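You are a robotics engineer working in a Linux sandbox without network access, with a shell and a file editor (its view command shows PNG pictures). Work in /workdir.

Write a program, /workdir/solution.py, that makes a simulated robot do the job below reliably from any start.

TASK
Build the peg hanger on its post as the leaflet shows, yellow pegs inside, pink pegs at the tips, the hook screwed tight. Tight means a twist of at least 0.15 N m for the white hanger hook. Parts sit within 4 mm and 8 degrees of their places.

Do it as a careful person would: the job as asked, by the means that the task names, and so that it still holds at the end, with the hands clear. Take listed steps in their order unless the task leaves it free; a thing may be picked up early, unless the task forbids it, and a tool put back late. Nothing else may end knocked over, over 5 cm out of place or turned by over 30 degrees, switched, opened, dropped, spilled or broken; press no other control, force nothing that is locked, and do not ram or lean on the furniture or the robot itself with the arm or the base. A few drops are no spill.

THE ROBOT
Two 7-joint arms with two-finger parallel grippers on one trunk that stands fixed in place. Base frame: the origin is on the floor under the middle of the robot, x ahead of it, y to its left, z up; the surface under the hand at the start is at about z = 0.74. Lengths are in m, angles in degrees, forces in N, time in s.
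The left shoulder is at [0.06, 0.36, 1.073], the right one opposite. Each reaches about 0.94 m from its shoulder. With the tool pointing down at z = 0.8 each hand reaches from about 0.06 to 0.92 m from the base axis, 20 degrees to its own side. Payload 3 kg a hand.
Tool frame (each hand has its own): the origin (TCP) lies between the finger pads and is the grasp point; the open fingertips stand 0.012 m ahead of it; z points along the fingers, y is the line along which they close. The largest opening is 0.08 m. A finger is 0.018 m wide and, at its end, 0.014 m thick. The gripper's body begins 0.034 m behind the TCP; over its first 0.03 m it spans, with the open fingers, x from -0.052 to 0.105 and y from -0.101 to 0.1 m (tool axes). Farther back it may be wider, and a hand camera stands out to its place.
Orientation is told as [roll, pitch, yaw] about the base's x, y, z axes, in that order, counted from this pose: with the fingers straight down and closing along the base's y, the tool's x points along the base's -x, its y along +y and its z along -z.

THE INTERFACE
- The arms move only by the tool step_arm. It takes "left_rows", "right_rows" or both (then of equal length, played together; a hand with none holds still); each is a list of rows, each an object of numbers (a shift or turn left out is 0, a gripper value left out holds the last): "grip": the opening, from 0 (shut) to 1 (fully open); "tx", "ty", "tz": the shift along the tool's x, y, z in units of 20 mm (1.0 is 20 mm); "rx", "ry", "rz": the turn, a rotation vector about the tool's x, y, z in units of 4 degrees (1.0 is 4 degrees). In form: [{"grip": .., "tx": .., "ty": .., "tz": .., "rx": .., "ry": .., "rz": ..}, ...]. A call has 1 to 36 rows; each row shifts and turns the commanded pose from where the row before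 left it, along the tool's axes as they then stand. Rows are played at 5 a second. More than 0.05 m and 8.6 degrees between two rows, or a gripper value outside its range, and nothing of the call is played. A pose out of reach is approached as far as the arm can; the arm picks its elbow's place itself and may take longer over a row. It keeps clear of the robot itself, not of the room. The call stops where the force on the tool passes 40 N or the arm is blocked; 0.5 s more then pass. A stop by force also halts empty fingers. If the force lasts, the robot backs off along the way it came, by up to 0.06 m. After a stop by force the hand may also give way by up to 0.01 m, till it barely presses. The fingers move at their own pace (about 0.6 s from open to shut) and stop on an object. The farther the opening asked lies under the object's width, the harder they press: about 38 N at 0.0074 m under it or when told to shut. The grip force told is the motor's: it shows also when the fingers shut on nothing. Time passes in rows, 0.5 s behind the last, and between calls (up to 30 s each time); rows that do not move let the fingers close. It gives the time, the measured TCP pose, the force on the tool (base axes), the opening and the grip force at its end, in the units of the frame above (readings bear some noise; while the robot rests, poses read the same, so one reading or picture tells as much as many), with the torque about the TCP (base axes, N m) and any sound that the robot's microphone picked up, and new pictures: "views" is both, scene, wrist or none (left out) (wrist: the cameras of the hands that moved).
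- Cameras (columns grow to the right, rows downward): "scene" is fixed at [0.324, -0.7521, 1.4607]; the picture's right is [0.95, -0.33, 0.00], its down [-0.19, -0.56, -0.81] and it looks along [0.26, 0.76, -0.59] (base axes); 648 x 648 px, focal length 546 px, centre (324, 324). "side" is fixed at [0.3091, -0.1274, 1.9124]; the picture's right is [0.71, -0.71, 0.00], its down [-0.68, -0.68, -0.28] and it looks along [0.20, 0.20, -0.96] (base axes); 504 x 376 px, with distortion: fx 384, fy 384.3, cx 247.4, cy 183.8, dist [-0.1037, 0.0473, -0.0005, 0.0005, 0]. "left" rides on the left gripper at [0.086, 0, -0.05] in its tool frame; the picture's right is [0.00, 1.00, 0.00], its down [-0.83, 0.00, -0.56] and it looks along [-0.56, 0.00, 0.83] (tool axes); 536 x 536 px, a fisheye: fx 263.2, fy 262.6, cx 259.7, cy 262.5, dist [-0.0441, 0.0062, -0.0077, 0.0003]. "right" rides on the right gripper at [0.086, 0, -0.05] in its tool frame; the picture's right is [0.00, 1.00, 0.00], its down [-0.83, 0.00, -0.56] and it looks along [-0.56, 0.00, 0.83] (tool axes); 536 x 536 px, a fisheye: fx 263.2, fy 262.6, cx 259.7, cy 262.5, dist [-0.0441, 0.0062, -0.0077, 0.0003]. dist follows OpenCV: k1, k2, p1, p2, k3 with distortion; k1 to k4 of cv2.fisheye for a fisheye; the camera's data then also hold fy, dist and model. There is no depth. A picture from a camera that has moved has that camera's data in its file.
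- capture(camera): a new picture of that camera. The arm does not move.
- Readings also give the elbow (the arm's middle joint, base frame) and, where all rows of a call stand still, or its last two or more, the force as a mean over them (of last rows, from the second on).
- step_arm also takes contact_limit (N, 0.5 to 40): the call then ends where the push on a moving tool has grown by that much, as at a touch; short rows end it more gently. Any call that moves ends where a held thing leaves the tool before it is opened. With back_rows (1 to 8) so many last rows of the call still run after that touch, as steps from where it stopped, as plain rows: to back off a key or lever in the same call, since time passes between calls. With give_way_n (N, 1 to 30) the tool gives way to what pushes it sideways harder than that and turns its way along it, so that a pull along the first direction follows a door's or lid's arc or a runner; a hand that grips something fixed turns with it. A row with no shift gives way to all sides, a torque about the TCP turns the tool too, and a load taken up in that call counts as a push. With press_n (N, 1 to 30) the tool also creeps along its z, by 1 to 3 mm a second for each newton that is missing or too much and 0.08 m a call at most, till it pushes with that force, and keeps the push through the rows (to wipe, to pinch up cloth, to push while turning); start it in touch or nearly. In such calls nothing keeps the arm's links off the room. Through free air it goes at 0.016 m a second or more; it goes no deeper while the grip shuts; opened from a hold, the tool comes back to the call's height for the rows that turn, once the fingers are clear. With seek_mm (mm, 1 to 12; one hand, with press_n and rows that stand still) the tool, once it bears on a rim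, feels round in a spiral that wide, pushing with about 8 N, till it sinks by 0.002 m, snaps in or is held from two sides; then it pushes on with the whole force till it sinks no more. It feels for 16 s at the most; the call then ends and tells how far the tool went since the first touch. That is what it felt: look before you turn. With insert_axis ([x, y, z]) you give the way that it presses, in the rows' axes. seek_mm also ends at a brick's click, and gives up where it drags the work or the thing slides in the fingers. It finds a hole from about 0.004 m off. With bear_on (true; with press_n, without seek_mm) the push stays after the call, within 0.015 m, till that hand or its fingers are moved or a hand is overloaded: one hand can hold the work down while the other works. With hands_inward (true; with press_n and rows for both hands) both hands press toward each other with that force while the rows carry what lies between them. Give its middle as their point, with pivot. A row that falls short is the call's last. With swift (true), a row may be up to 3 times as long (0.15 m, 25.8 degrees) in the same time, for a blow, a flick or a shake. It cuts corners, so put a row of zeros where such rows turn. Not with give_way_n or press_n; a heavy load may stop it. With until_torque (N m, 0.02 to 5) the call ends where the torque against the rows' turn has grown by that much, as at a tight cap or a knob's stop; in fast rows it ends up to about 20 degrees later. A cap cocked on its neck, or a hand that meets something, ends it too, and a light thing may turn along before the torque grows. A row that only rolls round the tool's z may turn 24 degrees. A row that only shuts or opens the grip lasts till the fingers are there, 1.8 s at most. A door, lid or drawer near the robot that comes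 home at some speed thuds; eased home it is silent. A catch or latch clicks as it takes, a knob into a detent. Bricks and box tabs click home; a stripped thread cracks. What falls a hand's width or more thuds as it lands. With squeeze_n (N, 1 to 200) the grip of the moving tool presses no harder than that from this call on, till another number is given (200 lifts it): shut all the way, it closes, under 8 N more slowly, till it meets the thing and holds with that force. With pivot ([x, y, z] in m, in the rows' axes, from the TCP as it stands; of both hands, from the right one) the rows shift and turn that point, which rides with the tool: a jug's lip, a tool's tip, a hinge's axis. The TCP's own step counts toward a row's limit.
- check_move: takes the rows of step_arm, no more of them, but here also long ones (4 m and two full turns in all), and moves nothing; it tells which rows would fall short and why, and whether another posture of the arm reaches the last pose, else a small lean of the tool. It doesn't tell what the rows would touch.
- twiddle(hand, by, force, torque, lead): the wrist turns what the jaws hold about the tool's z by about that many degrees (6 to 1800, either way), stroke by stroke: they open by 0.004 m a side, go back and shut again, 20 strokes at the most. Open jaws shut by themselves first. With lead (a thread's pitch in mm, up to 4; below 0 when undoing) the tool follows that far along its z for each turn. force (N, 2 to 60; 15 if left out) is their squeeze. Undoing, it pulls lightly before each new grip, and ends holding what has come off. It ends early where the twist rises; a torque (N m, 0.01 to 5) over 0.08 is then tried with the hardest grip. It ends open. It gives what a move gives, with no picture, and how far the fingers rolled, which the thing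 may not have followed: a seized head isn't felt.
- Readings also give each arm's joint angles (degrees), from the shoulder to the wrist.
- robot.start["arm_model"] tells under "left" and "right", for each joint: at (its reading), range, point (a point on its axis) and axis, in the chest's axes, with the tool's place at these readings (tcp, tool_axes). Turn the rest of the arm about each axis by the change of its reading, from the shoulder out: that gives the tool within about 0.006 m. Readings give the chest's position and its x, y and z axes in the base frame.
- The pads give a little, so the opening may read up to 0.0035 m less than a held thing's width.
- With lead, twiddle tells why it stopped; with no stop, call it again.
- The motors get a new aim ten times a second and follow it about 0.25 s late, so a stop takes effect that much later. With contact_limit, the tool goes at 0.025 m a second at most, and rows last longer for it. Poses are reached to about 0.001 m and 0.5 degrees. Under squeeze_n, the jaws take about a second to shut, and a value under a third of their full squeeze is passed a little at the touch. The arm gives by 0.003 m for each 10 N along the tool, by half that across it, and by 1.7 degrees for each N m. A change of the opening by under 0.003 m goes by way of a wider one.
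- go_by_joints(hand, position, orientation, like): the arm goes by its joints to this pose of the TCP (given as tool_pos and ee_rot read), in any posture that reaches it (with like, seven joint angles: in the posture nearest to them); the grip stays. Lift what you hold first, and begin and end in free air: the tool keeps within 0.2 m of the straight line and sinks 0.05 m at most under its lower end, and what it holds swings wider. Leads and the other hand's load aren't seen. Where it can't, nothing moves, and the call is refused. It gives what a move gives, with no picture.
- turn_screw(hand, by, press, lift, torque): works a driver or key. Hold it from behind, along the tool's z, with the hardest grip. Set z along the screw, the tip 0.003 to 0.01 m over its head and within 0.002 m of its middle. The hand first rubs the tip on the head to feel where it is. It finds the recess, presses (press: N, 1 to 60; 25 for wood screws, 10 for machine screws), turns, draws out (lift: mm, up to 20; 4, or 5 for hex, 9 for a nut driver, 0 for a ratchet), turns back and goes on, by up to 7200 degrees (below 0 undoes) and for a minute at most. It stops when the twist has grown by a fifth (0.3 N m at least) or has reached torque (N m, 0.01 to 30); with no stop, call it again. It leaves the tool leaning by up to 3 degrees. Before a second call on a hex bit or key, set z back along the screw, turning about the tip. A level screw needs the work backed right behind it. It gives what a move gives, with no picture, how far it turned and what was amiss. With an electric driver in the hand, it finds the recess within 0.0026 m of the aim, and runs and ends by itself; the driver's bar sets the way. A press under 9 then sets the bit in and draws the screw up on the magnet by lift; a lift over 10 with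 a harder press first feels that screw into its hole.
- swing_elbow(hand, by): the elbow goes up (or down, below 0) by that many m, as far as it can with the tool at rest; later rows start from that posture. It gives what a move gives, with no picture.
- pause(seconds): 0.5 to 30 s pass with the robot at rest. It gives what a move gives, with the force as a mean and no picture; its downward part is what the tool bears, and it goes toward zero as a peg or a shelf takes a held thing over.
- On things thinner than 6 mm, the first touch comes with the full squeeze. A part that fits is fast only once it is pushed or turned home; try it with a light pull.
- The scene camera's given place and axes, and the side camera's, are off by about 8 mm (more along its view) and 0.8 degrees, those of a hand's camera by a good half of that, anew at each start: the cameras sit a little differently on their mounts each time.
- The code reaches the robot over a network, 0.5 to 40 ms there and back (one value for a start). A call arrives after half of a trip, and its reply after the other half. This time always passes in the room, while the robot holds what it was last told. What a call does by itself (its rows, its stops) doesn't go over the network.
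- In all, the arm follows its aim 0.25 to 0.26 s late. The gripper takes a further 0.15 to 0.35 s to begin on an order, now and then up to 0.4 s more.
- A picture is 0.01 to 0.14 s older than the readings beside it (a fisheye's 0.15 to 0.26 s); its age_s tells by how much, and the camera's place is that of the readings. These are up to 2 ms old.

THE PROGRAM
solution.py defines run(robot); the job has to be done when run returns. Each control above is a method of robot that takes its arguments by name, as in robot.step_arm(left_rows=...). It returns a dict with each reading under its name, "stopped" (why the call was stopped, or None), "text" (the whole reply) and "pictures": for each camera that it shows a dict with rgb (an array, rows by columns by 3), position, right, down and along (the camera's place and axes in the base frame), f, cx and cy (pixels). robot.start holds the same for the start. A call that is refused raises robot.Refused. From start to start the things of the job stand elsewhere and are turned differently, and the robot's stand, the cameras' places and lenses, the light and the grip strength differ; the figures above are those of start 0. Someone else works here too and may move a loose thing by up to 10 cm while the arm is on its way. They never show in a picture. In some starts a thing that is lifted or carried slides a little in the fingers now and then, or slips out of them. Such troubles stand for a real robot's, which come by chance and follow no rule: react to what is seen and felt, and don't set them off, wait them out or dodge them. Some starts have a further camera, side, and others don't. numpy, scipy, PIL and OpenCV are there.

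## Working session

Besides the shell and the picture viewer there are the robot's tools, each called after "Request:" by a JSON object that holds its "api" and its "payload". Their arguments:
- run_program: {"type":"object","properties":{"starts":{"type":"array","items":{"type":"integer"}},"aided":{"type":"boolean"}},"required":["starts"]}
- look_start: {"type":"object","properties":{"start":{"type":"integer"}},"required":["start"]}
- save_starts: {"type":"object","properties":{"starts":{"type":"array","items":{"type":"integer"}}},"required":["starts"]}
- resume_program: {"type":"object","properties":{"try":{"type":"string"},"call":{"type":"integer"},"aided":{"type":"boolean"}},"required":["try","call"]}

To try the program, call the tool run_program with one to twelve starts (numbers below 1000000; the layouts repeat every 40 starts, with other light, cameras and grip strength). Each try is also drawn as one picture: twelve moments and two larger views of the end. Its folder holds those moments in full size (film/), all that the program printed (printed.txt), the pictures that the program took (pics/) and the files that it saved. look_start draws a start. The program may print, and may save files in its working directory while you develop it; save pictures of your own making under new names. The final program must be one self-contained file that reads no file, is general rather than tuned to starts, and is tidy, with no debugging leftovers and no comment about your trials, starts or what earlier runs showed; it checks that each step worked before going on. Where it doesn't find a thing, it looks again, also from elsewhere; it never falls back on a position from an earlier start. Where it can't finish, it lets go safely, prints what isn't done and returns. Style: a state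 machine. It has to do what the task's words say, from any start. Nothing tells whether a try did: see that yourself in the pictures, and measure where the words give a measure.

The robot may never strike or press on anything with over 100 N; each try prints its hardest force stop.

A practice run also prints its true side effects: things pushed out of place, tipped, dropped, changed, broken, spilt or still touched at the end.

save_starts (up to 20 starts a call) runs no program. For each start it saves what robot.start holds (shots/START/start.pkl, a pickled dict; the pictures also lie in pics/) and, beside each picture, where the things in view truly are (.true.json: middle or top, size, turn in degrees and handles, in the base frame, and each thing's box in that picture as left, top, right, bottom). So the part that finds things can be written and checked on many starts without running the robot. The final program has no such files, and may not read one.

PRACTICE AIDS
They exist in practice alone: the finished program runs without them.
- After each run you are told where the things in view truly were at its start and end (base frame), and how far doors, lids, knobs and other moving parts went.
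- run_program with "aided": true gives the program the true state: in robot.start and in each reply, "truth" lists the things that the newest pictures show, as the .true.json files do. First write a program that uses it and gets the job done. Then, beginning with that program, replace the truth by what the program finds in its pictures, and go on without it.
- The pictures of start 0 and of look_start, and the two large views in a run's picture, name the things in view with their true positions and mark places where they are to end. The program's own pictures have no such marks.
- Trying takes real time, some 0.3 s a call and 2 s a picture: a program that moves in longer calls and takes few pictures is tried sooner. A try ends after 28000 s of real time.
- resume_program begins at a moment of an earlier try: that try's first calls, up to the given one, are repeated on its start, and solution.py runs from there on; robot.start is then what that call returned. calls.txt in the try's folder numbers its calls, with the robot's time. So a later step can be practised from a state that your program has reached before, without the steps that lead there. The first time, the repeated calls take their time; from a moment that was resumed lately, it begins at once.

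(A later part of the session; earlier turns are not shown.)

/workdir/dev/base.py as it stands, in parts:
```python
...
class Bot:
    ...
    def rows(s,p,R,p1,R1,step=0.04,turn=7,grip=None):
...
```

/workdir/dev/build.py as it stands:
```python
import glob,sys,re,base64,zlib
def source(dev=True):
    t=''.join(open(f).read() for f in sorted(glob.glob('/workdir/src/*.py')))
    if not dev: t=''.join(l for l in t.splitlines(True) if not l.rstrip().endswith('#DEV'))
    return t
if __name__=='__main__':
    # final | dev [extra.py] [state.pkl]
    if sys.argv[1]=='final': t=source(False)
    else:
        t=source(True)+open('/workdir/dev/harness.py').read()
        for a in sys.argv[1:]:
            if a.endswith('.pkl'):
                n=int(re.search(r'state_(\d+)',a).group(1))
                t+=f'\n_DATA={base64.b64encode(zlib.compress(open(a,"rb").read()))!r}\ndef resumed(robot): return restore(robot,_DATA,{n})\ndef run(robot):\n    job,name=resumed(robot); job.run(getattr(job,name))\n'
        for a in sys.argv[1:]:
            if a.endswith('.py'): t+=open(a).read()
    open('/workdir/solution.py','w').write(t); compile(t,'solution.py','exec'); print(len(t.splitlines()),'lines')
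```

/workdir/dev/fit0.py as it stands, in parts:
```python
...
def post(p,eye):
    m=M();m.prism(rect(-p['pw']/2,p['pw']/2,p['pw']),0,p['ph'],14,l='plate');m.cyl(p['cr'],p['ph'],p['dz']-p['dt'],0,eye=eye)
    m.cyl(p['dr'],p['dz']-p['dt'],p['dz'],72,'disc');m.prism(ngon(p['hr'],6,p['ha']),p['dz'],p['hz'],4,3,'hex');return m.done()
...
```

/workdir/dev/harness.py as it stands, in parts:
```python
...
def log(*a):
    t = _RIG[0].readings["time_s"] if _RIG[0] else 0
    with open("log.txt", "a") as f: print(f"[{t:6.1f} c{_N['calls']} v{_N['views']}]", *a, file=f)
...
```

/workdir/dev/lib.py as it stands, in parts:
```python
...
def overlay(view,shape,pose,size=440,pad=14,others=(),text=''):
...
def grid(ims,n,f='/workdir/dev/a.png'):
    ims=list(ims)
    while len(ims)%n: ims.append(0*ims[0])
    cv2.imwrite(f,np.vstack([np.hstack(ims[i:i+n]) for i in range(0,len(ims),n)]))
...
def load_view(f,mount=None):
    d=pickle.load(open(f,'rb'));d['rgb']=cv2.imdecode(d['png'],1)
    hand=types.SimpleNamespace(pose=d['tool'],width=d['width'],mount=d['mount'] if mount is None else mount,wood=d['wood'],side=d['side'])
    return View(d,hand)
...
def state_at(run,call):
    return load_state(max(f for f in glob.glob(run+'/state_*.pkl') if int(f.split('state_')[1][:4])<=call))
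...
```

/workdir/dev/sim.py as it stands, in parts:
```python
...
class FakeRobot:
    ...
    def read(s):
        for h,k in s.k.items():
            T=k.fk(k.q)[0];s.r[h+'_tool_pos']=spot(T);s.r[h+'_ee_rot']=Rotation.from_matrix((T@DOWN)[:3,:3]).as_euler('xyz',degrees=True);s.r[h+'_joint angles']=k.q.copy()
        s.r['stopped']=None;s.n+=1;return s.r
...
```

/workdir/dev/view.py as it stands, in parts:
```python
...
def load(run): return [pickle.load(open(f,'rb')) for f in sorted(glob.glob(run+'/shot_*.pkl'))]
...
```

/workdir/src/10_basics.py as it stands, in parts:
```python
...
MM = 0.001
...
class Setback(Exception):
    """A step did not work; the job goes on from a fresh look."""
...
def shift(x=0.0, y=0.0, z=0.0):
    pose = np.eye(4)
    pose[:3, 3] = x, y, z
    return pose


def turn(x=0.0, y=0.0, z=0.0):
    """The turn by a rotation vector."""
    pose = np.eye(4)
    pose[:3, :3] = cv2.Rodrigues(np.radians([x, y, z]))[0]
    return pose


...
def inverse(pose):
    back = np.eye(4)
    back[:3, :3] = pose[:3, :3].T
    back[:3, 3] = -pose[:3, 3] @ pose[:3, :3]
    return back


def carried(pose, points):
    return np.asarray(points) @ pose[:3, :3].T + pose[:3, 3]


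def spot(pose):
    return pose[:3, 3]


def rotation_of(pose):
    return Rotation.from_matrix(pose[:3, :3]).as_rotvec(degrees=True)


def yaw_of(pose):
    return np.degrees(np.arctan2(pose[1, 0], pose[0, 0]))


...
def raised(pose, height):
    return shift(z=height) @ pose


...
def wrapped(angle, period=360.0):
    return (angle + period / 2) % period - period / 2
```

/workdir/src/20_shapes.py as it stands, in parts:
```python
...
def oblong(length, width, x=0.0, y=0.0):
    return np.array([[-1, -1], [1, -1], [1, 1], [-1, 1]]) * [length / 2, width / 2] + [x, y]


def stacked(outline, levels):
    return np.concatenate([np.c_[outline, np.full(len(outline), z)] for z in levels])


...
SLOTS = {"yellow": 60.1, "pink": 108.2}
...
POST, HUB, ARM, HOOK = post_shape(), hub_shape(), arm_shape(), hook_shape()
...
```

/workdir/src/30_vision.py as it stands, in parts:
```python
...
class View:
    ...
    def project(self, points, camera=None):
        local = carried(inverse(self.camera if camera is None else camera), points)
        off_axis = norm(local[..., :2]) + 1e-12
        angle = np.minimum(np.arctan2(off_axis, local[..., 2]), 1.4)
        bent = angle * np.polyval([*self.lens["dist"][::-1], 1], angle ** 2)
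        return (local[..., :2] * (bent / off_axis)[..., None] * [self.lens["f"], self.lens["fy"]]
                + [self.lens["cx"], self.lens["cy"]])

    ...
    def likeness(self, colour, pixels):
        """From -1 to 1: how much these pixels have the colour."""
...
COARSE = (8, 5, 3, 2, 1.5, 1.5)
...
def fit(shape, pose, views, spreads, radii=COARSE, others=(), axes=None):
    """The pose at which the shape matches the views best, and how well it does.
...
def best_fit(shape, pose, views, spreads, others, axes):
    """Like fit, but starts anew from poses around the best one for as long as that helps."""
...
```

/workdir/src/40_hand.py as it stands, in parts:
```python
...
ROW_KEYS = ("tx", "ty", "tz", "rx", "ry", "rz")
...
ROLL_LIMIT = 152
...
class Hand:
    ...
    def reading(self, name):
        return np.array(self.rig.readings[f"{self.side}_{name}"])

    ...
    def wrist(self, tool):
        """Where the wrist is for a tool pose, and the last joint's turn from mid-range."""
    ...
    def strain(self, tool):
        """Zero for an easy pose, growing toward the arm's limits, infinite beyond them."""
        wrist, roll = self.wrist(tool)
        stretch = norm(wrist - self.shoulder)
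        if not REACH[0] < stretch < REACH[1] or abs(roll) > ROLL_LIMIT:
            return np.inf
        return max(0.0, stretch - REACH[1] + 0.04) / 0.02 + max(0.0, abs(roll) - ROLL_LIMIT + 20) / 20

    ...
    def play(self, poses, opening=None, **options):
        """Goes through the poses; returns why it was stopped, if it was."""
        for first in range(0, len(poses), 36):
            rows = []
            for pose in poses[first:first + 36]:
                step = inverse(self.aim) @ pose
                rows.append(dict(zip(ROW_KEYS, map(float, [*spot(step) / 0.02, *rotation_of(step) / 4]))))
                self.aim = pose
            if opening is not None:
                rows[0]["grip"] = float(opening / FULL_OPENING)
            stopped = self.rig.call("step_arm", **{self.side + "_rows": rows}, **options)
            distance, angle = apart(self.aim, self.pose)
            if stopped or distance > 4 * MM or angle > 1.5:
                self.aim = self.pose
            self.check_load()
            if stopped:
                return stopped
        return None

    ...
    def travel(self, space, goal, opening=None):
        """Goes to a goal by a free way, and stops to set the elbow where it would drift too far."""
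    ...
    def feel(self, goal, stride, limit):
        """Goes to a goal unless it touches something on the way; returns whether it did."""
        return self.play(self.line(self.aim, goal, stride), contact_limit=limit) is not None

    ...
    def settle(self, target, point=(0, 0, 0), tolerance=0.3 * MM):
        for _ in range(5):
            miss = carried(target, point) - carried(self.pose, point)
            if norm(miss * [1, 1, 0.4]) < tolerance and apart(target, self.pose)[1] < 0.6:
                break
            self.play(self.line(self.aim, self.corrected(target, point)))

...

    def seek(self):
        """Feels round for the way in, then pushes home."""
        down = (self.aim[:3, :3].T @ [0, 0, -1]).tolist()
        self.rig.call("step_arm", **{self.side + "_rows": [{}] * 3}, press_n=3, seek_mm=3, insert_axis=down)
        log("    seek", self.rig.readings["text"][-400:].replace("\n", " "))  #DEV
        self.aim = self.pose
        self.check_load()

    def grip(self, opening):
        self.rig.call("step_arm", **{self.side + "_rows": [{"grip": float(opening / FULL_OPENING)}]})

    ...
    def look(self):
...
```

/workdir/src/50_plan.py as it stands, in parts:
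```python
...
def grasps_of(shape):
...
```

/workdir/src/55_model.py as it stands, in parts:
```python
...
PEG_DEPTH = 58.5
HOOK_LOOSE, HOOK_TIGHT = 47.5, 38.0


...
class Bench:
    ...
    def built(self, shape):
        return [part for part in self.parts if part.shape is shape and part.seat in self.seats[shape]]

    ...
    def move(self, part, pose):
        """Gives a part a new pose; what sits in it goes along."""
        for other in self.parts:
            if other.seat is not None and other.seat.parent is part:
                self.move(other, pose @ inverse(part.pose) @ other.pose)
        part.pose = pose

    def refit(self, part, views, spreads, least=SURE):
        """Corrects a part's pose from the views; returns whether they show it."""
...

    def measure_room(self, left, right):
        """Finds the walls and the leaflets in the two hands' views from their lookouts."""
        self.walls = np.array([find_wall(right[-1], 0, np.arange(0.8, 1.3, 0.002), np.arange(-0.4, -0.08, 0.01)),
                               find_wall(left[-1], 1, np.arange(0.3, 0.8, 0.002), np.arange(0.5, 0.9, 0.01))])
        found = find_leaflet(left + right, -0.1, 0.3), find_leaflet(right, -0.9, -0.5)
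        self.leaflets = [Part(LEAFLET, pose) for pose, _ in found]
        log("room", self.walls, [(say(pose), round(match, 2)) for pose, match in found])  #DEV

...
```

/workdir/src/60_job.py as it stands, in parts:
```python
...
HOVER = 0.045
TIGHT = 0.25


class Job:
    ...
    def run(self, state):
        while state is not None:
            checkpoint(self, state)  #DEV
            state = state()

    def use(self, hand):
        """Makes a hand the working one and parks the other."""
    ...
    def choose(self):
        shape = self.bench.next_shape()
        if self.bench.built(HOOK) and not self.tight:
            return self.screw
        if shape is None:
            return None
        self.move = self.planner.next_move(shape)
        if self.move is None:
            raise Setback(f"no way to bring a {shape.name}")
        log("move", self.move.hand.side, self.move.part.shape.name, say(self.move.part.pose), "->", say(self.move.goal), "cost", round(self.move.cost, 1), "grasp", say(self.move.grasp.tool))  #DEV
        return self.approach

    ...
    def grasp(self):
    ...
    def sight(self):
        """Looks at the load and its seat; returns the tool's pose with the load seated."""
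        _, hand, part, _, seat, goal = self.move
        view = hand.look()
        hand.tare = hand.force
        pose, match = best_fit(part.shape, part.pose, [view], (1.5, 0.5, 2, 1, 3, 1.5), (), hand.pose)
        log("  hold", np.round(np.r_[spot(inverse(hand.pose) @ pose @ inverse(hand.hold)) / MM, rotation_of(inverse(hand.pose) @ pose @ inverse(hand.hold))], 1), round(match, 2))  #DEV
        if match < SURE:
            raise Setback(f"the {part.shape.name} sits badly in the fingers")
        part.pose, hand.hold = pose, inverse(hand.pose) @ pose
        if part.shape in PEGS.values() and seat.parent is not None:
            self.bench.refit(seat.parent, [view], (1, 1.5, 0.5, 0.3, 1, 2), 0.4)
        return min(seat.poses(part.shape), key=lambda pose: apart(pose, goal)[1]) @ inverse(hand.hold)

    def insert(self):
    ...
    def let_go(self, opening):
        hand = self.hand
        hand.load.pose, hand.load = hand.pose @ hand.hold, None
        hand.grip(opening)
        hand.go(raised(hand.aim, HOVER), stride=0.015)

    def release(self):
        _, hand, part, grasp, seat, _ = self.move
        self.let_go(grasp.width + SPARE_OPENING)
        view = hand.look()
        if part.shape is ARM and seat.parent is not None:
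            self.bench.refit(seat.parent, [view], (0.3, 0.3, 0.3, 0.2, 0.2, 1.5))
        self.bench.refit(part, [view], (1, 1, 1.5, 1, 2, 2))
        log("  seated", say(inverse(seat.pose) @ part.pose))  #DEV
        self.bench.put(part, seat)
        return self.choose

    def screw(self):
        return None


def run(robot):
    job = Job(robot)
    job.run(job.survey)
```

```bash
cd /workdir; python - <<'E'
p='src/40_hand.py';t=open(p).read()
t=t.replace('''                rows.append(dict(zip(ROW_KEYS, map(float, [*spot(step) / 0.02, *rotation_of(step) / 4]))))
''','''                rows.append(dict(zip(ROW_KEYS, np.r_[spot(step) / 0.02, rotation_of(step) / 4].round(5).tolist())))
''')
t=t.replace('''    def seek(self):''','''    def roll(self, angle, stride, **options):
        """Turns about the tool's axis, clockwise as seen from behind; returns whether it was stopped."""
        angles = np.linspace(0, angle, int(abs(angle) / stride + 0.999) + 1)[1:]
        return self.play([self.aim @ turn(z=angle) for angle in angles], **options) is not None

    def seek(self):''')
t=t.replace('''        log("    seek", self.rig.readings["text"][-400:].replace("\\n", " "))  #DEV
''','')
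open(p,'w').write(t)

p='src/55_model.py';t=open(p).read()
t=t.replace('''    def measure_room(self''','''    def follow_hanger(self, view):
        """Notes how the hanger has turned within its play on the post."""
        hub, arms = self.built(HUB)[0], self.built(ARM)
        face = stacked(np.concatenate([oblong(4, 14, x) for x in (30, 42, 78, 90, 118)]), [9.8]) * MM
        points = carried(inverse(hub.pose), np.concatenate([carried(arm.pose, face) for arm in arms]))
        poses = [hub.pose @ turn(z=yaw) for yaw in np.arange(-9, 9.1, 0.5)]
        scores = [view.likeness("blue", view.project(carried(pose, points))[None]).sum() for pose in poses]
        self.move(hub, poses[gaussian_filter1d(scores, 1.5).argmax()])
        return [arm for arm in arms if self.refit(arm, [view], ON_HANGER, 0.6)]

    def twist(self, arms):
        """By how much these arms stand turned, counterclockwise, from their places."""
        tips = [carried(inverse(self.seats[HUB][0].pose) @ arm.pose, [SLOTS["pink"] * MM, 0, 0]) for arm in arms]
        angles = [wrapped(np.degrees(np.arctan2(y, x)), 60) for x, y, _ in tips]
        log("  twist", np.round(angles, 1))  #DEV
        return (max(angles) + min(angles)) / 2 if angles else 0.0

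    def thread_left(self):
        """How far the hook still stands above the arms (mm)."""
        return (spot(self.built(HOOK)[0].pose) - spot(self.built(HUB)[0].pose))[2] / MM - HOOK_TIGHT

    def measure_room(self''')
t=t.replace('''HOOK_LOOSE, HOOK_TIGHT = 47.5, 38.0
''','''HOOK_LOOSE, HOOK_TIGHT = 47.2, 38.0
ON_HANGER = (0.7, 1, 0.5, 0.3, 0.5, 1.5)
''')
open(p,'w').write(t)

p='src/60_job.py';t=open(p).read()
t=t.replace("(1, 1.5, 0.5, 0.3, 1, 2), 0.4)","ON_HANGER, 0.4)")
t=t.replace("TIGHT = 0.25\n","TIGHT = 0.35\nRING_OPENING = 0.07\n")
t=t.replace("            return self.screw\n","            return self.reach_hook\n")
t=t.replace('''        self.bench.refit(part, [view], (1, 1, 1.5, 1, 2, 2))
''','''        if self.tight:
            self.bench.follow_hanger(view)
        self.bench.refit(part, [view], (1, 1, 1.5, 1, 2, 2))
''')
a=t.index('    def screw(self)');b=t.index('def run(robot)')
t=t[:a]+'''    def ring_grasp(self, hand):
        """The upright grasp of the hook that leaves the most room to turn it clockwise."""
        pose = self.bench.built(HOOK)[0].pose
        upright = shift(*spot(pose)) @ turn(z=yaw_of(pose))
        tools = [upright @ grasp.tool for grasp in grasps_of(HOOK) if grasp.cost == 0]
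        return min(tools, key=lambda tool: abs(hand.wrist(tool)[1] - ROLL_LIMIT + 100))

    def reach_hook(self):
        self.use(min(self.hands, key=lambda hand: hand.strain(raised(self.ring_grasp(hand), HOVER))))
        self.travel(raised(self.ring_grasp(self.hand), HOVER), RING_OPENING)
        if self.hand.feel(raised(self.hand.aim, -HOVER), 5 * MM, 4):
            raise Setback("the fingers touched something beside the hook")
        self.tries = 0
        return self.grip_hook

    def grip_hook(self):
        hand, hook = self.hand, self.bench.built(HOOK)[0]
        if not self.bench.refit(hook, [hand.look()], (1, 1, 1.5, 1, 1, 3), 0.4):
            raise Setback("the hook is not where it was")
        hand.tare = hand.force
        hand.settle(self.ring_grasp(hand), tolerance=0.4 * MM)
        hand.grip(0.0)
        if not 6 * MM < hand.width < 11 * MM:
            raise Setback("the fingers missed the hook")
        hand.load, hand.hold = hook, inverse(hand.pose) @ hook.pose
        return self.centre if self.tight else self.stroke

    def stroke(self):
        hand, left = self.hand, self.bench.thread_left()
        angle = min(180, hand.wrist(hand.pose)[1] + ROLL_LIMIT - 15)
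        log("  stroke", round(left, 1), round(angle))  #DEV
        if hand.roll(angle, 15 if left > 2.5 else 5, press_n=3, until_torque=0.2):
            for _ in range(8):
                hand.roll(1.5, 1.5)
                log("    torque", hand.reading("ft_torque"))  #DEV
                if hand.reading("ft_torque")[2] > TIGHT:
                    self.tight = True
                    hand.roll(-5, 2.5)
                    return self.centre
        hand.load.pose, hand.load = hand.pose @ hand.hold, None
        hand.aim = hand.pose
        hand.grip(RING_OPENING)
        hand.roll(hand.wrist(hand.aim)[1] - hand.wrist(self.ring_grasp(hand))[1], 23)
        return self.grip_hook

    def centre(self):
        """Turns the hanger by its hook to the middle of its play."""
        hand = self.hand
        for _ in range(4):
            view = hand.look()
            hook = hand.load.pose
            twist = self.bench.twist(self.bench.follow_hanger(view))
            hand.load.pose = hook
            if abs(twist) < 0.4:
                break
            hand.roll(twist, 2)
        self.let_go(RING_OPENING)
        return self.choose


'''+t[b:]
open(p,'w').write(t)
E
ls runs/016_start1/state_03*; python - <<'E'
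import sys;sys.path.insert(0,'/workdir/dev')
E
python dev/build.py dev runs/016_start1/state_0324_choose.pkl
```

```text
runs/016_start1/state_0303_grasp.pkl
runs/016_start1/state_0309_carry.pkl
runs/016_start1/state_0310_insert.pkl
runs/016_start1/state_0320_release.pkl
runs/016_start1/state_0324_choose.pkl
runs/016_start1/state_0324_screw.pkl
runs/016_start1/state_0391_choose.pkl
1627 lines
```

Request:
{"api": "resume_program", "payload": {"try": "016_start1", "call": 324}}

```text
start 1: the program crashed; ended at 815 s after 316 calls; force stops 0; side effects: hanger pink3 is still touched; picture: runs/018_start1/film.png
truly, at the start (base frame, m): white hanger hub middle [0.573, 0.123, 0.765], turned -154.0 degrees; blue hanger arm middle [0.851, 0.208, 0.75], turned -88.0 degrees; yellow hanger peg middle [0.505, -0.023, 0.778], turned -104.0 degrees; pink hanger peg middle [0.492, -0.072, 0.778], turned -104.0 degrees; blue hanger arm middle [0.558, 0.412, 0.75], turned 42.0 degrees; yellow hanger peg middle [0.524, -0.132, 0.778], turned -104.0 degrees; pink hanger peg middle [0.549, -0.035, 0.778], turned -104.0 degrees; blue hanger arm middle [0.69, 0.237, 0.75], turned 3.0 degrees; yellow hanger peg middle [0.48, -0.12, 0.778], turned -104.0 degrees; pink hanger peg middle [0.537, -0.083, 0.778], turned -104.0 degrees; blue hanger arm middle [0.479, 0.277, 0.75], turned 118.0 degrees; yellow hanger peg middle [0.581, -0.095, 0.778], turned -104.0 degrees; pink hanger peg middle [0.594, -0.046, 0.778], turned -104.0 degrees; blue hanger arm middle [0.754, 0.405, 0.75], turned -64.0 degrees; yellow hanger peg middle [0.569, -0.143, 0.778], turned -104.0 degrees; pink hanger peg middle [0.614, -0.155, 0.778], turned -104.0 degrees
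truly, at the end (base frame, m): white hanger hub middle [0.715, 0.149, 0.859], turned -149.0 degrees; blue hanger arm middle [0.638, 0.194, 0.837], turned 150.0 degrees; yellow hanger peg middle [0.717, 0.052, 0.853], turned -91.0 degrees; pink hanger peg middle [0.493, -0.072, 0.778], turned -104.0 degrees; blue hanger arm middle [0.791, 0.104, 0.887], turned -31.0 degrees; yellow hanger peg middle [0.722, 0.241, 0.825], turned -91.0 degrees; pink hanger peg middle [0.55, -0.035, 0.778], turned -104.0 degrees; blue hanger arm middle [0.793, 0.196, 0.873], turned 31.0 degrees; yellow hanger peg middle [0.639, 0.193, 0.813], turned -30.0 degrees; pink hanger peg middle [0.537, -0.083, 0.778], turned -104.0 degrees; blue hanger arm middle [0.717, 0.241, 0.849], turned 89.0 degrees; yellow hanger peg middle [0.802, 0.195, 0.851], turned -149.0 degrees; pink hanger peg middle [0.835, 0.079, 0.903], turned 149.0 degrees; blue hanger arm middle [0.637, 0.103, 0.851], turned -149.0 degrees; yellow hanger peg middle [0.638, 0.098, 0.828], turned 31.0 degrees; pink hanger peg middle [0.614, -0.155, 0.778], turned -104.0 degrees
Traceback (most recent call last):
  File "solution.py", line 1627, in run
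    job,name=resumed(robot); job.run(getattr(job,name))
                             ~~~~~~~^^^^^^^^^^^^^^^^^^^
  File "solution.py", line 1362, in run
    state = state()
  File "solution.py", line 1469, in insert
    target = self.sight()
  File "solution.py", line 1461, in sight
    raise Setback(f"the {part.shape.name} sits badly in the fingers")
<run_path>.Setback: the pink peg sits badly in the fingers
```

```bash
cd /workdir; grep -v "STATE\|STOPPED\|lower\|refit arm" runs/018_start1/log.txt | cut -c1-170 | head -48; echo ...; grep -v "STATE" runs/018_start1/log.txt | tail -42 | cut -c1-170
```

```text
[ 420.3 c329 v1]   refit hook [709.9 150.1 864.2] [-88.6   0.1  -0.1] moved [0.6 0.2] match 0.73
[ 424.2 c333 v1]   stroke 9.1 111
[ 430.8 c338 v2]   refit hook [710.1 149.9 863.1] [160.5   0.5   0.3] moved [0.6 0.5] match 0.68
[ 435.4 c342 v2]   stroke 8.0 180
[ 443.8 c347 v3]   refit hook [710.  150.  861.9] [-19.5  -0.2  -0.2] moved [0.6 1. ] match 0.64
[ 447.7 c351 v3]   stroke 6.8 180
[ 455.3 c356 v4]   refit hook [710.2 150.  860.2] [1.602e+02 5.000e-01 1.000e-01] moved [0.7 1.3] match 0.71
[ 460.6 c362 v4]   stroke 5.0 180
[ 468.1 c367 v5]   refit hook [710.3 150.  858.7] [-19.4  -0.3  -0.2] moved [1.  1.3] match 0.71
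[ 471.0 c370 v5]   stroke 3.6 180
[ 479.3 c375 v6]   refit hook [709.9 150.  857.7] [160.    0.2   0.2] moved [0.5 0.8] match 0.68
[ 484.4 c381 v6]   stroke 2.5 180
[ 492.1 c386 v7]   refit hook [710.2 149.9 855.6] [-19.7  -0.6  -0.3] moved [0.8 1.2] match 0.7
[ 497.3 c392 v7]   stroke 0.5 180
[ 502.1 c394 v7]     torque [-0.01  0.03  0.1 ]
[ 502.8 c395 v7]     torque [-0.01  0.    0.36]
[ 504.7 c398 v8]   twist [-2.1 -1.7 -1.4 -1.8 -2.2 -2. ]
[ 507.3 c401 v9]   twist [-0.4 -0.  -0.  -0.2 -0.3]
[ 510.5 c403 v9] move left yellow peg [638.7 -58.6 803. ] [-104.5    0.     0. ] -> [793.2 101.  845.3] [149.8   0.    0. ] cost 2.1 grasp [ 0.   0.  14.1] [180.  -5. 180
[ 514.1 c406 v10]   refit yellow peg [638.5 -57.6 802.8] [-103.5    0.     0. ] moved [1. 1.] match 0.85
[ 518.9 c410 v10]   grip 0.013 [-0.2 -0.5  0.3]
[ 527.7 c414 v11]   hold [ 0.1  0.3 -0.5 -0.1 -0.5  0.2] 0.9
[ 542.0 c426 v11]   inserted to 1.8
[ 545.7 c430 v12]   refit yellow peg [792.5 101.9 847.4] [150.6  -2.    0.2] moved [0.5 2.1] match 0.95
[ 545.7 c430 v12]   seated [ 0.2 -0.2  1.8] [-179.4   -2.    -0. ]
[ 545.7 c430 v12] move right yellow peg [504.8 -23.9 803. ] [-104.5    0.     0. ] -> [708.9  53.9 845.5] [-89.7   0.    0. ] cost 2.1 grasp [ 0.   0.  14.1] [ -0.   5. 1
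[ 562.0 c438 v13]   refit yellow peg [505.2 -21.4 802.7] [-105.5    0.     0. ] moved [2.6 1. ] match 0.8
[ 569.5 c446 v13]   grip 0.0131 [-1.  -0.9 -0.2]
[ 576.0 c450 v14]   hold [ 2.4  0.   0.8 -0.   0.5 -0.3] 0.8
[ 591.5 c464 v14]   inserted to 0.7
[ 594.7 c468 v15]   refit yellow peg [710.4  53.1 846.9] [-89.4  -0.5   0.3] moved [1.4 0.3] match 0.83
[ 594.7 c468 v15]   seated [1.1 0.1 1.8] [ 0.3 -0.8  0.5]
[ 594.7 c468 v15] move left yellow peg [581.5 -95.4 803. ] [-104.5    0.     0. ] -> [793.2 198.  846.1] [-149.7    0.     0. ] cost 1.5 grasp [ 0.   0.  13.3] [180.   0.
[ 599.2 c470 v15] swing right 3 1.05 0.18
[ 602.9 c472 v15] swing left 3 1.05 0.32
[ 610.4 c477 v16]   refit yellow peg [581.4 -94.4 803. ] [-102.5    0.     0. ] moved [1. 2.] match 0.62
[ 618.0 c485 v16]   grip 0.0127 [ 0.8  0.1 -0.4]
[ 626.0 c489 v17]   hold [ 0.2  0.3  0.8  0.1 -0.6  0.2] 0.88
[ 641.6 c503 v17]   inserted to 1.6
[ 645.3 c507 v18]   refit yellow peg [792.6 197.4 847. ] [-150.    -2.5   -0. ] moved [0.4 2.7] match 0.87
[ 645.3 c507 v18]   seated [ 0.1 -0.2  1.3] [179.7  -2.2   0. ]
[ 645.3 c507 v18] move left yellow peg [ 569.  -143.8  803. ] [-104.5    0.     0. ] -> [626.9 101.4 846.1] [30.5  0.   0. ] cost 1.0 grasp [ 0.   0.  13.3] [180.   0. 18
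[ 651.4 c510 v19]   refit yellow peg [ 569.2 -142.5  802.9] [-103.5    0.     0. ] moved [1.4 1. ] match 0.65
[ 659.1 c518 v19]   grip 0.0131 [0.2 0.5 0. ]
[ 668.0 c522 v20]   hold [-0.2  0.2 -1.5  0.5  1.   0.5] 0.84
[ 683.3 c535 v20]   inserted to 1.3
[ 686.5 c539 v21]   refit yellow peg [627.4 101.7 847.3] [30.6 -0.6  0.1] moved [0.4 0.9] match 0.82
[ 686.5 c539 v21]   seated [0.4 0.  1.6] [180.   -0.4  -0.2]
...
[ 754.9 c592 v26]     lower 51.0 [ 0.8 -0.3 50.4] [-0.9  0.5  0.1] False
[ 756.2 c593 v26]     lower 39.0 [ 1.1 -0.3 39.1] [-0.4  0.3  0.5] False
[ 757.7 c594 v26]     lower 27.0 [ 1.  -0.1 28. ] [ 4.  -1.8  1.7] False
[ 759.2 c595 v26]     lower 15.0 [ 1.5 -0.4 16.5] [ 4.6 -2.8  1.8] False
[ 760.7 c596 v26]     lower 3.0 [ 1.4 -0.9  3.6] [ 7.3 -3.   2.9] False
[ 762.2 c597 v26]     lower -1 [ 1.6 -1.  -0.9] [ 7.6 -4.6  2.7] False
[ 762.2 c597 v26]   inserted to -0.9
[ 766.3 c601 v27]   refit arm [740.6 130.8 836.3] [-27.4  -0.4  -0.2] moved [0.2 2. ] match 0.62
[ 766.3 c601 v27]   refit arm [678.9 132.2 836.2] [-1.498e+02 -1.000e-01 -3.000e-01] moved [0.7 0.5] match 0.91
[ 766.3 c601 v27]   refit arm [678.8 168.3 836. ] [150.2   0.5  -0.2] moved [0.6 0.4] match 0.84
[ 766.3 c601 v27]   refit arm [709.7 186.9 836.6] [89.6  0.5  0.4] moved [0.8 0.6] match 0.93
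[ 766.3 c601 v27]   refit arm [709.4 114.3 836.2] [-89.5  -0.5  -0.1] moved [0. 0.] match 0.0
[ 766.3 c601 v27]   refit arm [741.4 167.6 836.3] [30.2  0.   0. ] moved [0.1 0.3] match 0.79
[ 766.3 c601 v27]   refit yellow peg [627.  197.8 845.7] [-29.   -3.    0.2] moved [2.1 3. ] match 0.88
[ 766.3 c601 v27]   seated [-0.6  0.2  0.4] [-179.1   -2.5   -0. ]
[ 766.3 c601 v27] move left pink peg [594. -47. 803.] [-104.5    0.     0. ] -> [836.6  81.2 846.8] [152.6   0.    0. ] cost 3.9 grasp [ 0.   0.  14.8] [180. -10. 180.]
[ 771.9 c604 v28]   refit pink peg [594.1 -46.5 802.8] [-103.4    0.     0. ] moved [0.5 1.2] match 0.9
[ 776.5 c608 v28]   grip 0.0133 [ 1.9 -0.8 -0.2]
[ 785.1 c612 v29]   hold [ 3.1  0.3 -0.8 -0.5 -1.7 -1.6] 0.86
[ 785.1 c612 v29]   refit arm [740.3 131.1 836.3] [-29.2  -0.4  -0.2] moved [0.4 1.8] match 0.87
[ 786.9 c613 v29]     lower 66.5 [ 0.2 -0.6 65.8] [0.3 0.4 0. ] False
[ 787.6 c614 v29]     lower 62.5 [ 0.1  0.3 61.9] [0.6 1.6 0.2] False
[ 793.0 c620 v29]     lower 54.5 [ 0.4 -0.3 54.4] [ 0.8 -0.3  0. ] False
[ 793.9 c621 v29]     lower 51.0 [ 0.2 -0.5 50.5] [0.8 0.3 0. ] False
[ 795.2 c622 v29]     lower 39.0 [ 0.4 -0.5 39.9] [1.3 0.  0.3] False
[ 796.7 c623 v29]     lower 27.0 [ 0.1 -0.1 27.4] [ 3.8 -0.8  0.2] False
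[ 798.2 c624 v29]     lower 15.0 [ 0.2 -0.8 15.1] [ 2.8 -1.1  0. ] False
[ 799.8 c625 v29]     lower 3.0 [ 0.9 -0.4  3.5] [ 3.2 -2.2  1.1] False
[ 800.9 c626 v29]   STOPPED stopped in row 3 (left hand): the force on the tool changed by as much as was asked; the commanded pose now lies on the row's line, as far alo
[ 800.9 c626 v29]     lower -1 [ 0.6 -0.6  2.6] [ 5.  -3.   1.3] True
[ 800.9 c626 v29]   inserted to 2.6
[ 802.9 c629 v30]   hold [0.9 0.2 4.6 0.9 6.9 0.4] 0.63
[ 802.9 c629 v30]   refit arm [740.3 131.4 836.3] [-28.4  -0.4  -0.2] moved [0.2 0.8] match 0.11
[ 804.4 c630 v30]     lower 66.5 [ 3.4 -0.9 67.2] [ 1.4 -1.3 -2.2] False
[ 806.2 c631 v30]     lower 62.5 [-1.1  1.1 63.3] [ 0.5 -1.2 -0.9] False
[ 809.7 c634 v30]     lower 54.5 [-0.3  0.7 55.7] [ 0.5 -1.7  0.6] False
[ 810.6 c635 v30]     lower 51.0 [-1.1  0.2 50.6] [ 1.4 -1.4  0.4] False
[ 811.9 c636 v30]     lower 39.0 [ 0.3  1.4 39.4] [ 1.4 -1.7  2. ] False
[ 813.2 c637 v30]   STOPPED stopped in row 4 (left hand): the force on the tool changed by as much as was asked; the commanded pose now lies on the row's line, as far alo
[ 813.2 c637 v30]     lower 27.0 [-3.1  1.4 33. ] [-1.6 -1.5 -1.3] True
[ 813.2 c637 v30]   inserted to 33.0
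[ 815.2 c640 v31]   hold [ 0.6 -0.   1.8 -0.1  0.8  0. ] 0.47
```

View /workdir/runs/018_start1/film.png

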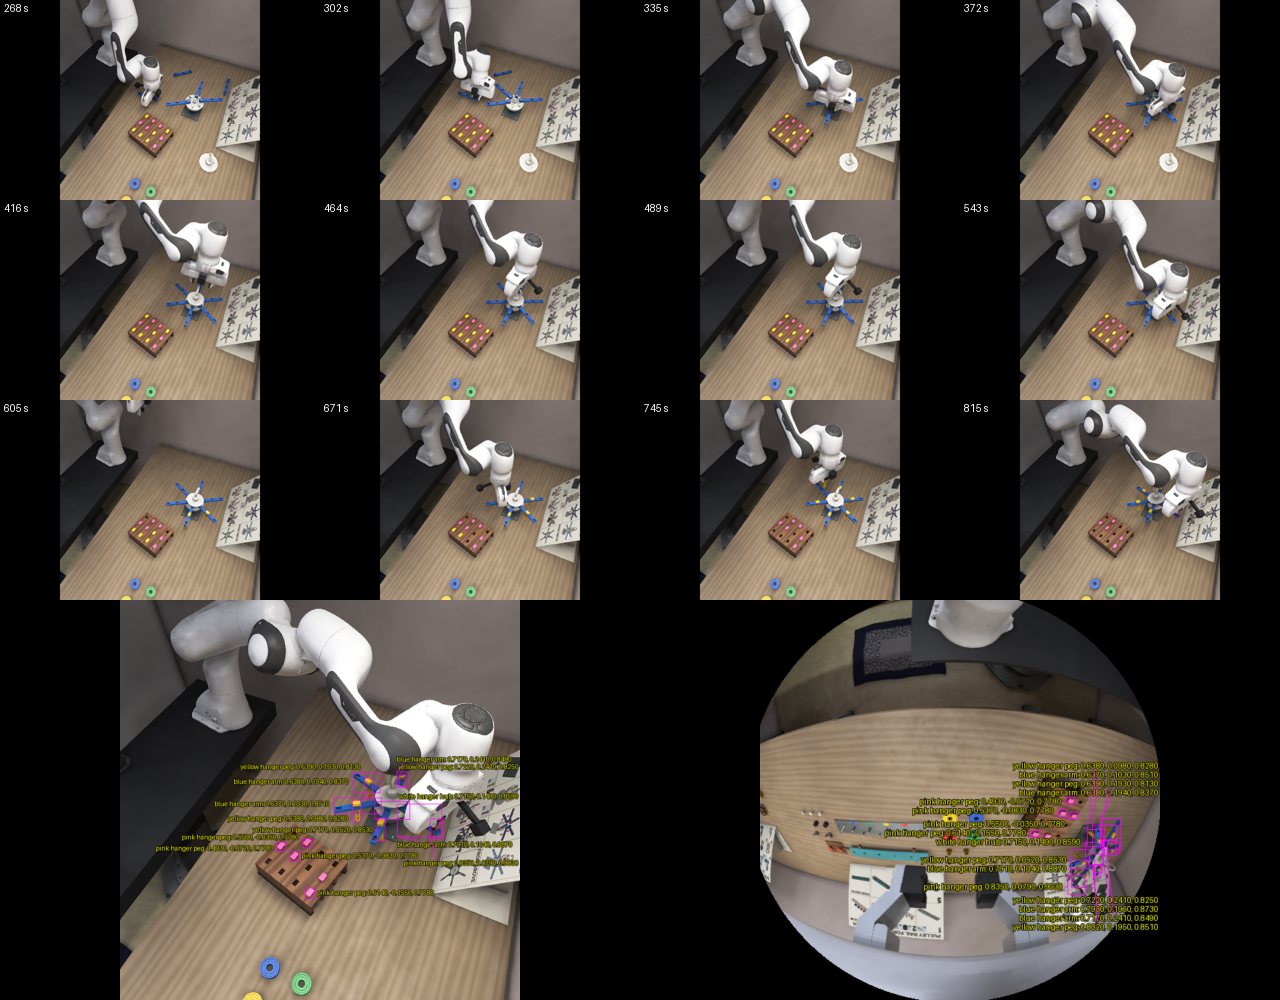

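```bash
cd /workdir; grep "hold\|refit yellow\|refit pink\|^.*move " runs/018_start1/log.txt | cut -c1-150 | tail -16; cat > dev/t1.py <<'E'
from lib import *
r='/workdir/runs/018_start1';ims=[]
for n,c in ((11,412),(14,448),(26,583),(29,610)):
    j=state_at(r,c);v=load_view(r+f'/view_{n:03d}.pkl');h=j.hand;S=h.load.shape;P0=v.tool@h.hold
    def d(P): d=inverse(v.tool)@P@inverse(h.hold);return np.r_[spot(d)*1e3,rotation_of(d)].round(1)
    for sp in ((.3,.4,.3,.5,.5,.5),(.7,.4,.5,.5,1,.5),(1.5,.5,2,1,3,1.5)):
        P,m=fit(S,P0,[v],sp,COARSE,(),v.tool);print(n,sp,d(P),round(m,2))
    ims.append(overlay(v,S,P0,500,20,text='nominal'))
    P,m=best_fit(S,P0,[v],(1.5,.5,2,1,3,1.5),(),v.tool);print('best',d(P),m);ims.append(overlay(v,S,P,500,20,text='best'))
grid(ims[0::2]+ims[1::2],4)
E
cd dev; python t1.py
```

```text
[ 651.4 c510 v19]   refit yellow peg [ 569.2 -142.5  802.9] [-103.5    0.     0. ] moved [1.4 1. ] match 0.65
[ 668.0 c522 v20]   hold [-0.2  0.2 -1.5  0.5  1.   0.5] 0.84
[ 686.5 c539 v21]   refit yellow peg [627.4 101.7 847.3] [30.6 -0.6  0.1] moved [0.4 0.9] match 0.82
[ 686.5 c539 v21] move left yellow peg [ 524.3 -132.3  803. ] [-104.5    0.     0. ] -> [710.4 246.1 846.3] [-89.9   0.    0. ] cost 1.0 grasp [ 0.   
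[ 693.0 c542 v22]   refit yellow peg [ 524.4 -131.4  802.9] [-104.4    0.     0. ] moved [0.8 0.1] match 0.58
[ 705.7 c550 v23]   hold [-2.3  0.2  1.1  0.1  0.6  0.3] 0.88
[ 725.6 c568 v24]   refit yellow peg [710.4 246.5 846.1] [-87.    0.    0.1] moved [0.7 2.9] match 0.83
[ 725.6 c568 v24] move left yellow peg [ 479.7 -120.7  803. ] [-104.5    0.     0. ] -> [626.4 197.2 845.8] [-29.   0.   0.] cost 1.0 grasp [ 0.   0. 
[ 731.3 c571 v25]   refit yellow peg [ 479.9 -120.2  802.9] [-104.    0.    0.] moved [0.6 0.5] match 0.91
[ 746.3 c583 v26]   hold [-3.5  0.2  4.7  0.3  2.  -0. ] 0.86
[ 766.3 c601 v27]   refit yellow peg [627.  197.8 845.7] [-29.   -3.    0.2] moved [2.1 3. ] match 0.88
[ 766.3 c601 v27] move left pink peg [594. -47. 803.] [-104.5    0.     0. ] -> [836.6  81.2 846.8] [152.6   0.    0. ] cost 3.9 grasp [ 0.   0.  14.8
[ 771.9 c604 v28]   refit pink peg [594.1 -46.5 802.8] [-103.4    0.     0. ] moved [0.5 1.2] match 0.9
[ 785.1 c612 v29]   hold [ 3.1  0.3 -0.8 -0.5 -1.7 -1.6] 0.86
[ 802.9 c629 v30]   hold [0.9 0.2 4.6 0.9 6.9 0.4] 0.63
[ 815.2 c640 v31]   hold [ 0.6 -0.   1.8 -0.1  0.8  0. ] 0.47
11 (0.3, 0.4, 0.3, 0.5, 0.5, 0.5) [-0.2  0.3 -0.3 -0.1 -0.4  0. ] 0.9
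11 (0.7, 0.4, 0.5, 0.5, 1, 0.5) [-0.2  0.3 -0.3 -0.1 -0.4  0. ] 0.9
11 (1.5, 0.5, 2, 1, 3, 1.5) [ 0.1  0.3 -0.5 -0.1 -0.5  0.2] 0.9
best [ 0.1  0.3 -0.5 -0.1 -0.5  0.2] 0.9032258064516129
14 (0.3, 0.4, 0.3, 0.5, 0.5, 0.5) [ 0.1 -0.1 -0.   0.1  0.2 -0. ] 0.43
14 (0.7, 0.4, 0.5, 0.5, 1, 0.5) [ 1.2 -0.   0.9 -0.   1.4 -0. ] 0.82
14 (1.5, 0.5, 2, 1, 3, 1.5) [ 0.7 -0.   1.4 -0.1  1.7 -0.3] 0.77
best [ 2.4  0.   0.8 -0.   0.5 -0.3] 0.8037383177570093
26 (0.3, 0.4, 0.3, 0.5, 0.5, 0.5) [ 0.1  0.1  0.3  0.2 -0.1  0.1] 0.74
26 (0.7, 0.4, 0.5, 0.5, 1, 0.5) [0.4 0.2 0.2 0.  1.2 0.1] 0.53
26 (1.5, 0.5, 2, 1, 3, 1.5) [-0.5  0.2  0.6  0.2  1.8  0.3] 0.62
best [-3.5  0.2  4.7  0.3  2.  -0. ] 0.8645833333333334
29 (0.3, 0.4, 0.3, 0.5, 0.5, 0.5) [ 0.2  0.3  0.3 -0.7 -0.1 -0.3] 0.72
29 (0.7, 0.4, 0.5, 0.5, 1, 0.5) [ 0.6  0.2  0.2 -0.7 -0.4 -0.3] 0.76
29 (1.5, 0.5, 2, 1, 3, 1.5) [ 2.1  0.2 -0.4 -0.7 -1.3 -0.9] 0.82
best [ 3.1  0.3 -0.8 -0.5 -1.7 -1.6] 0.8571428571428571
```

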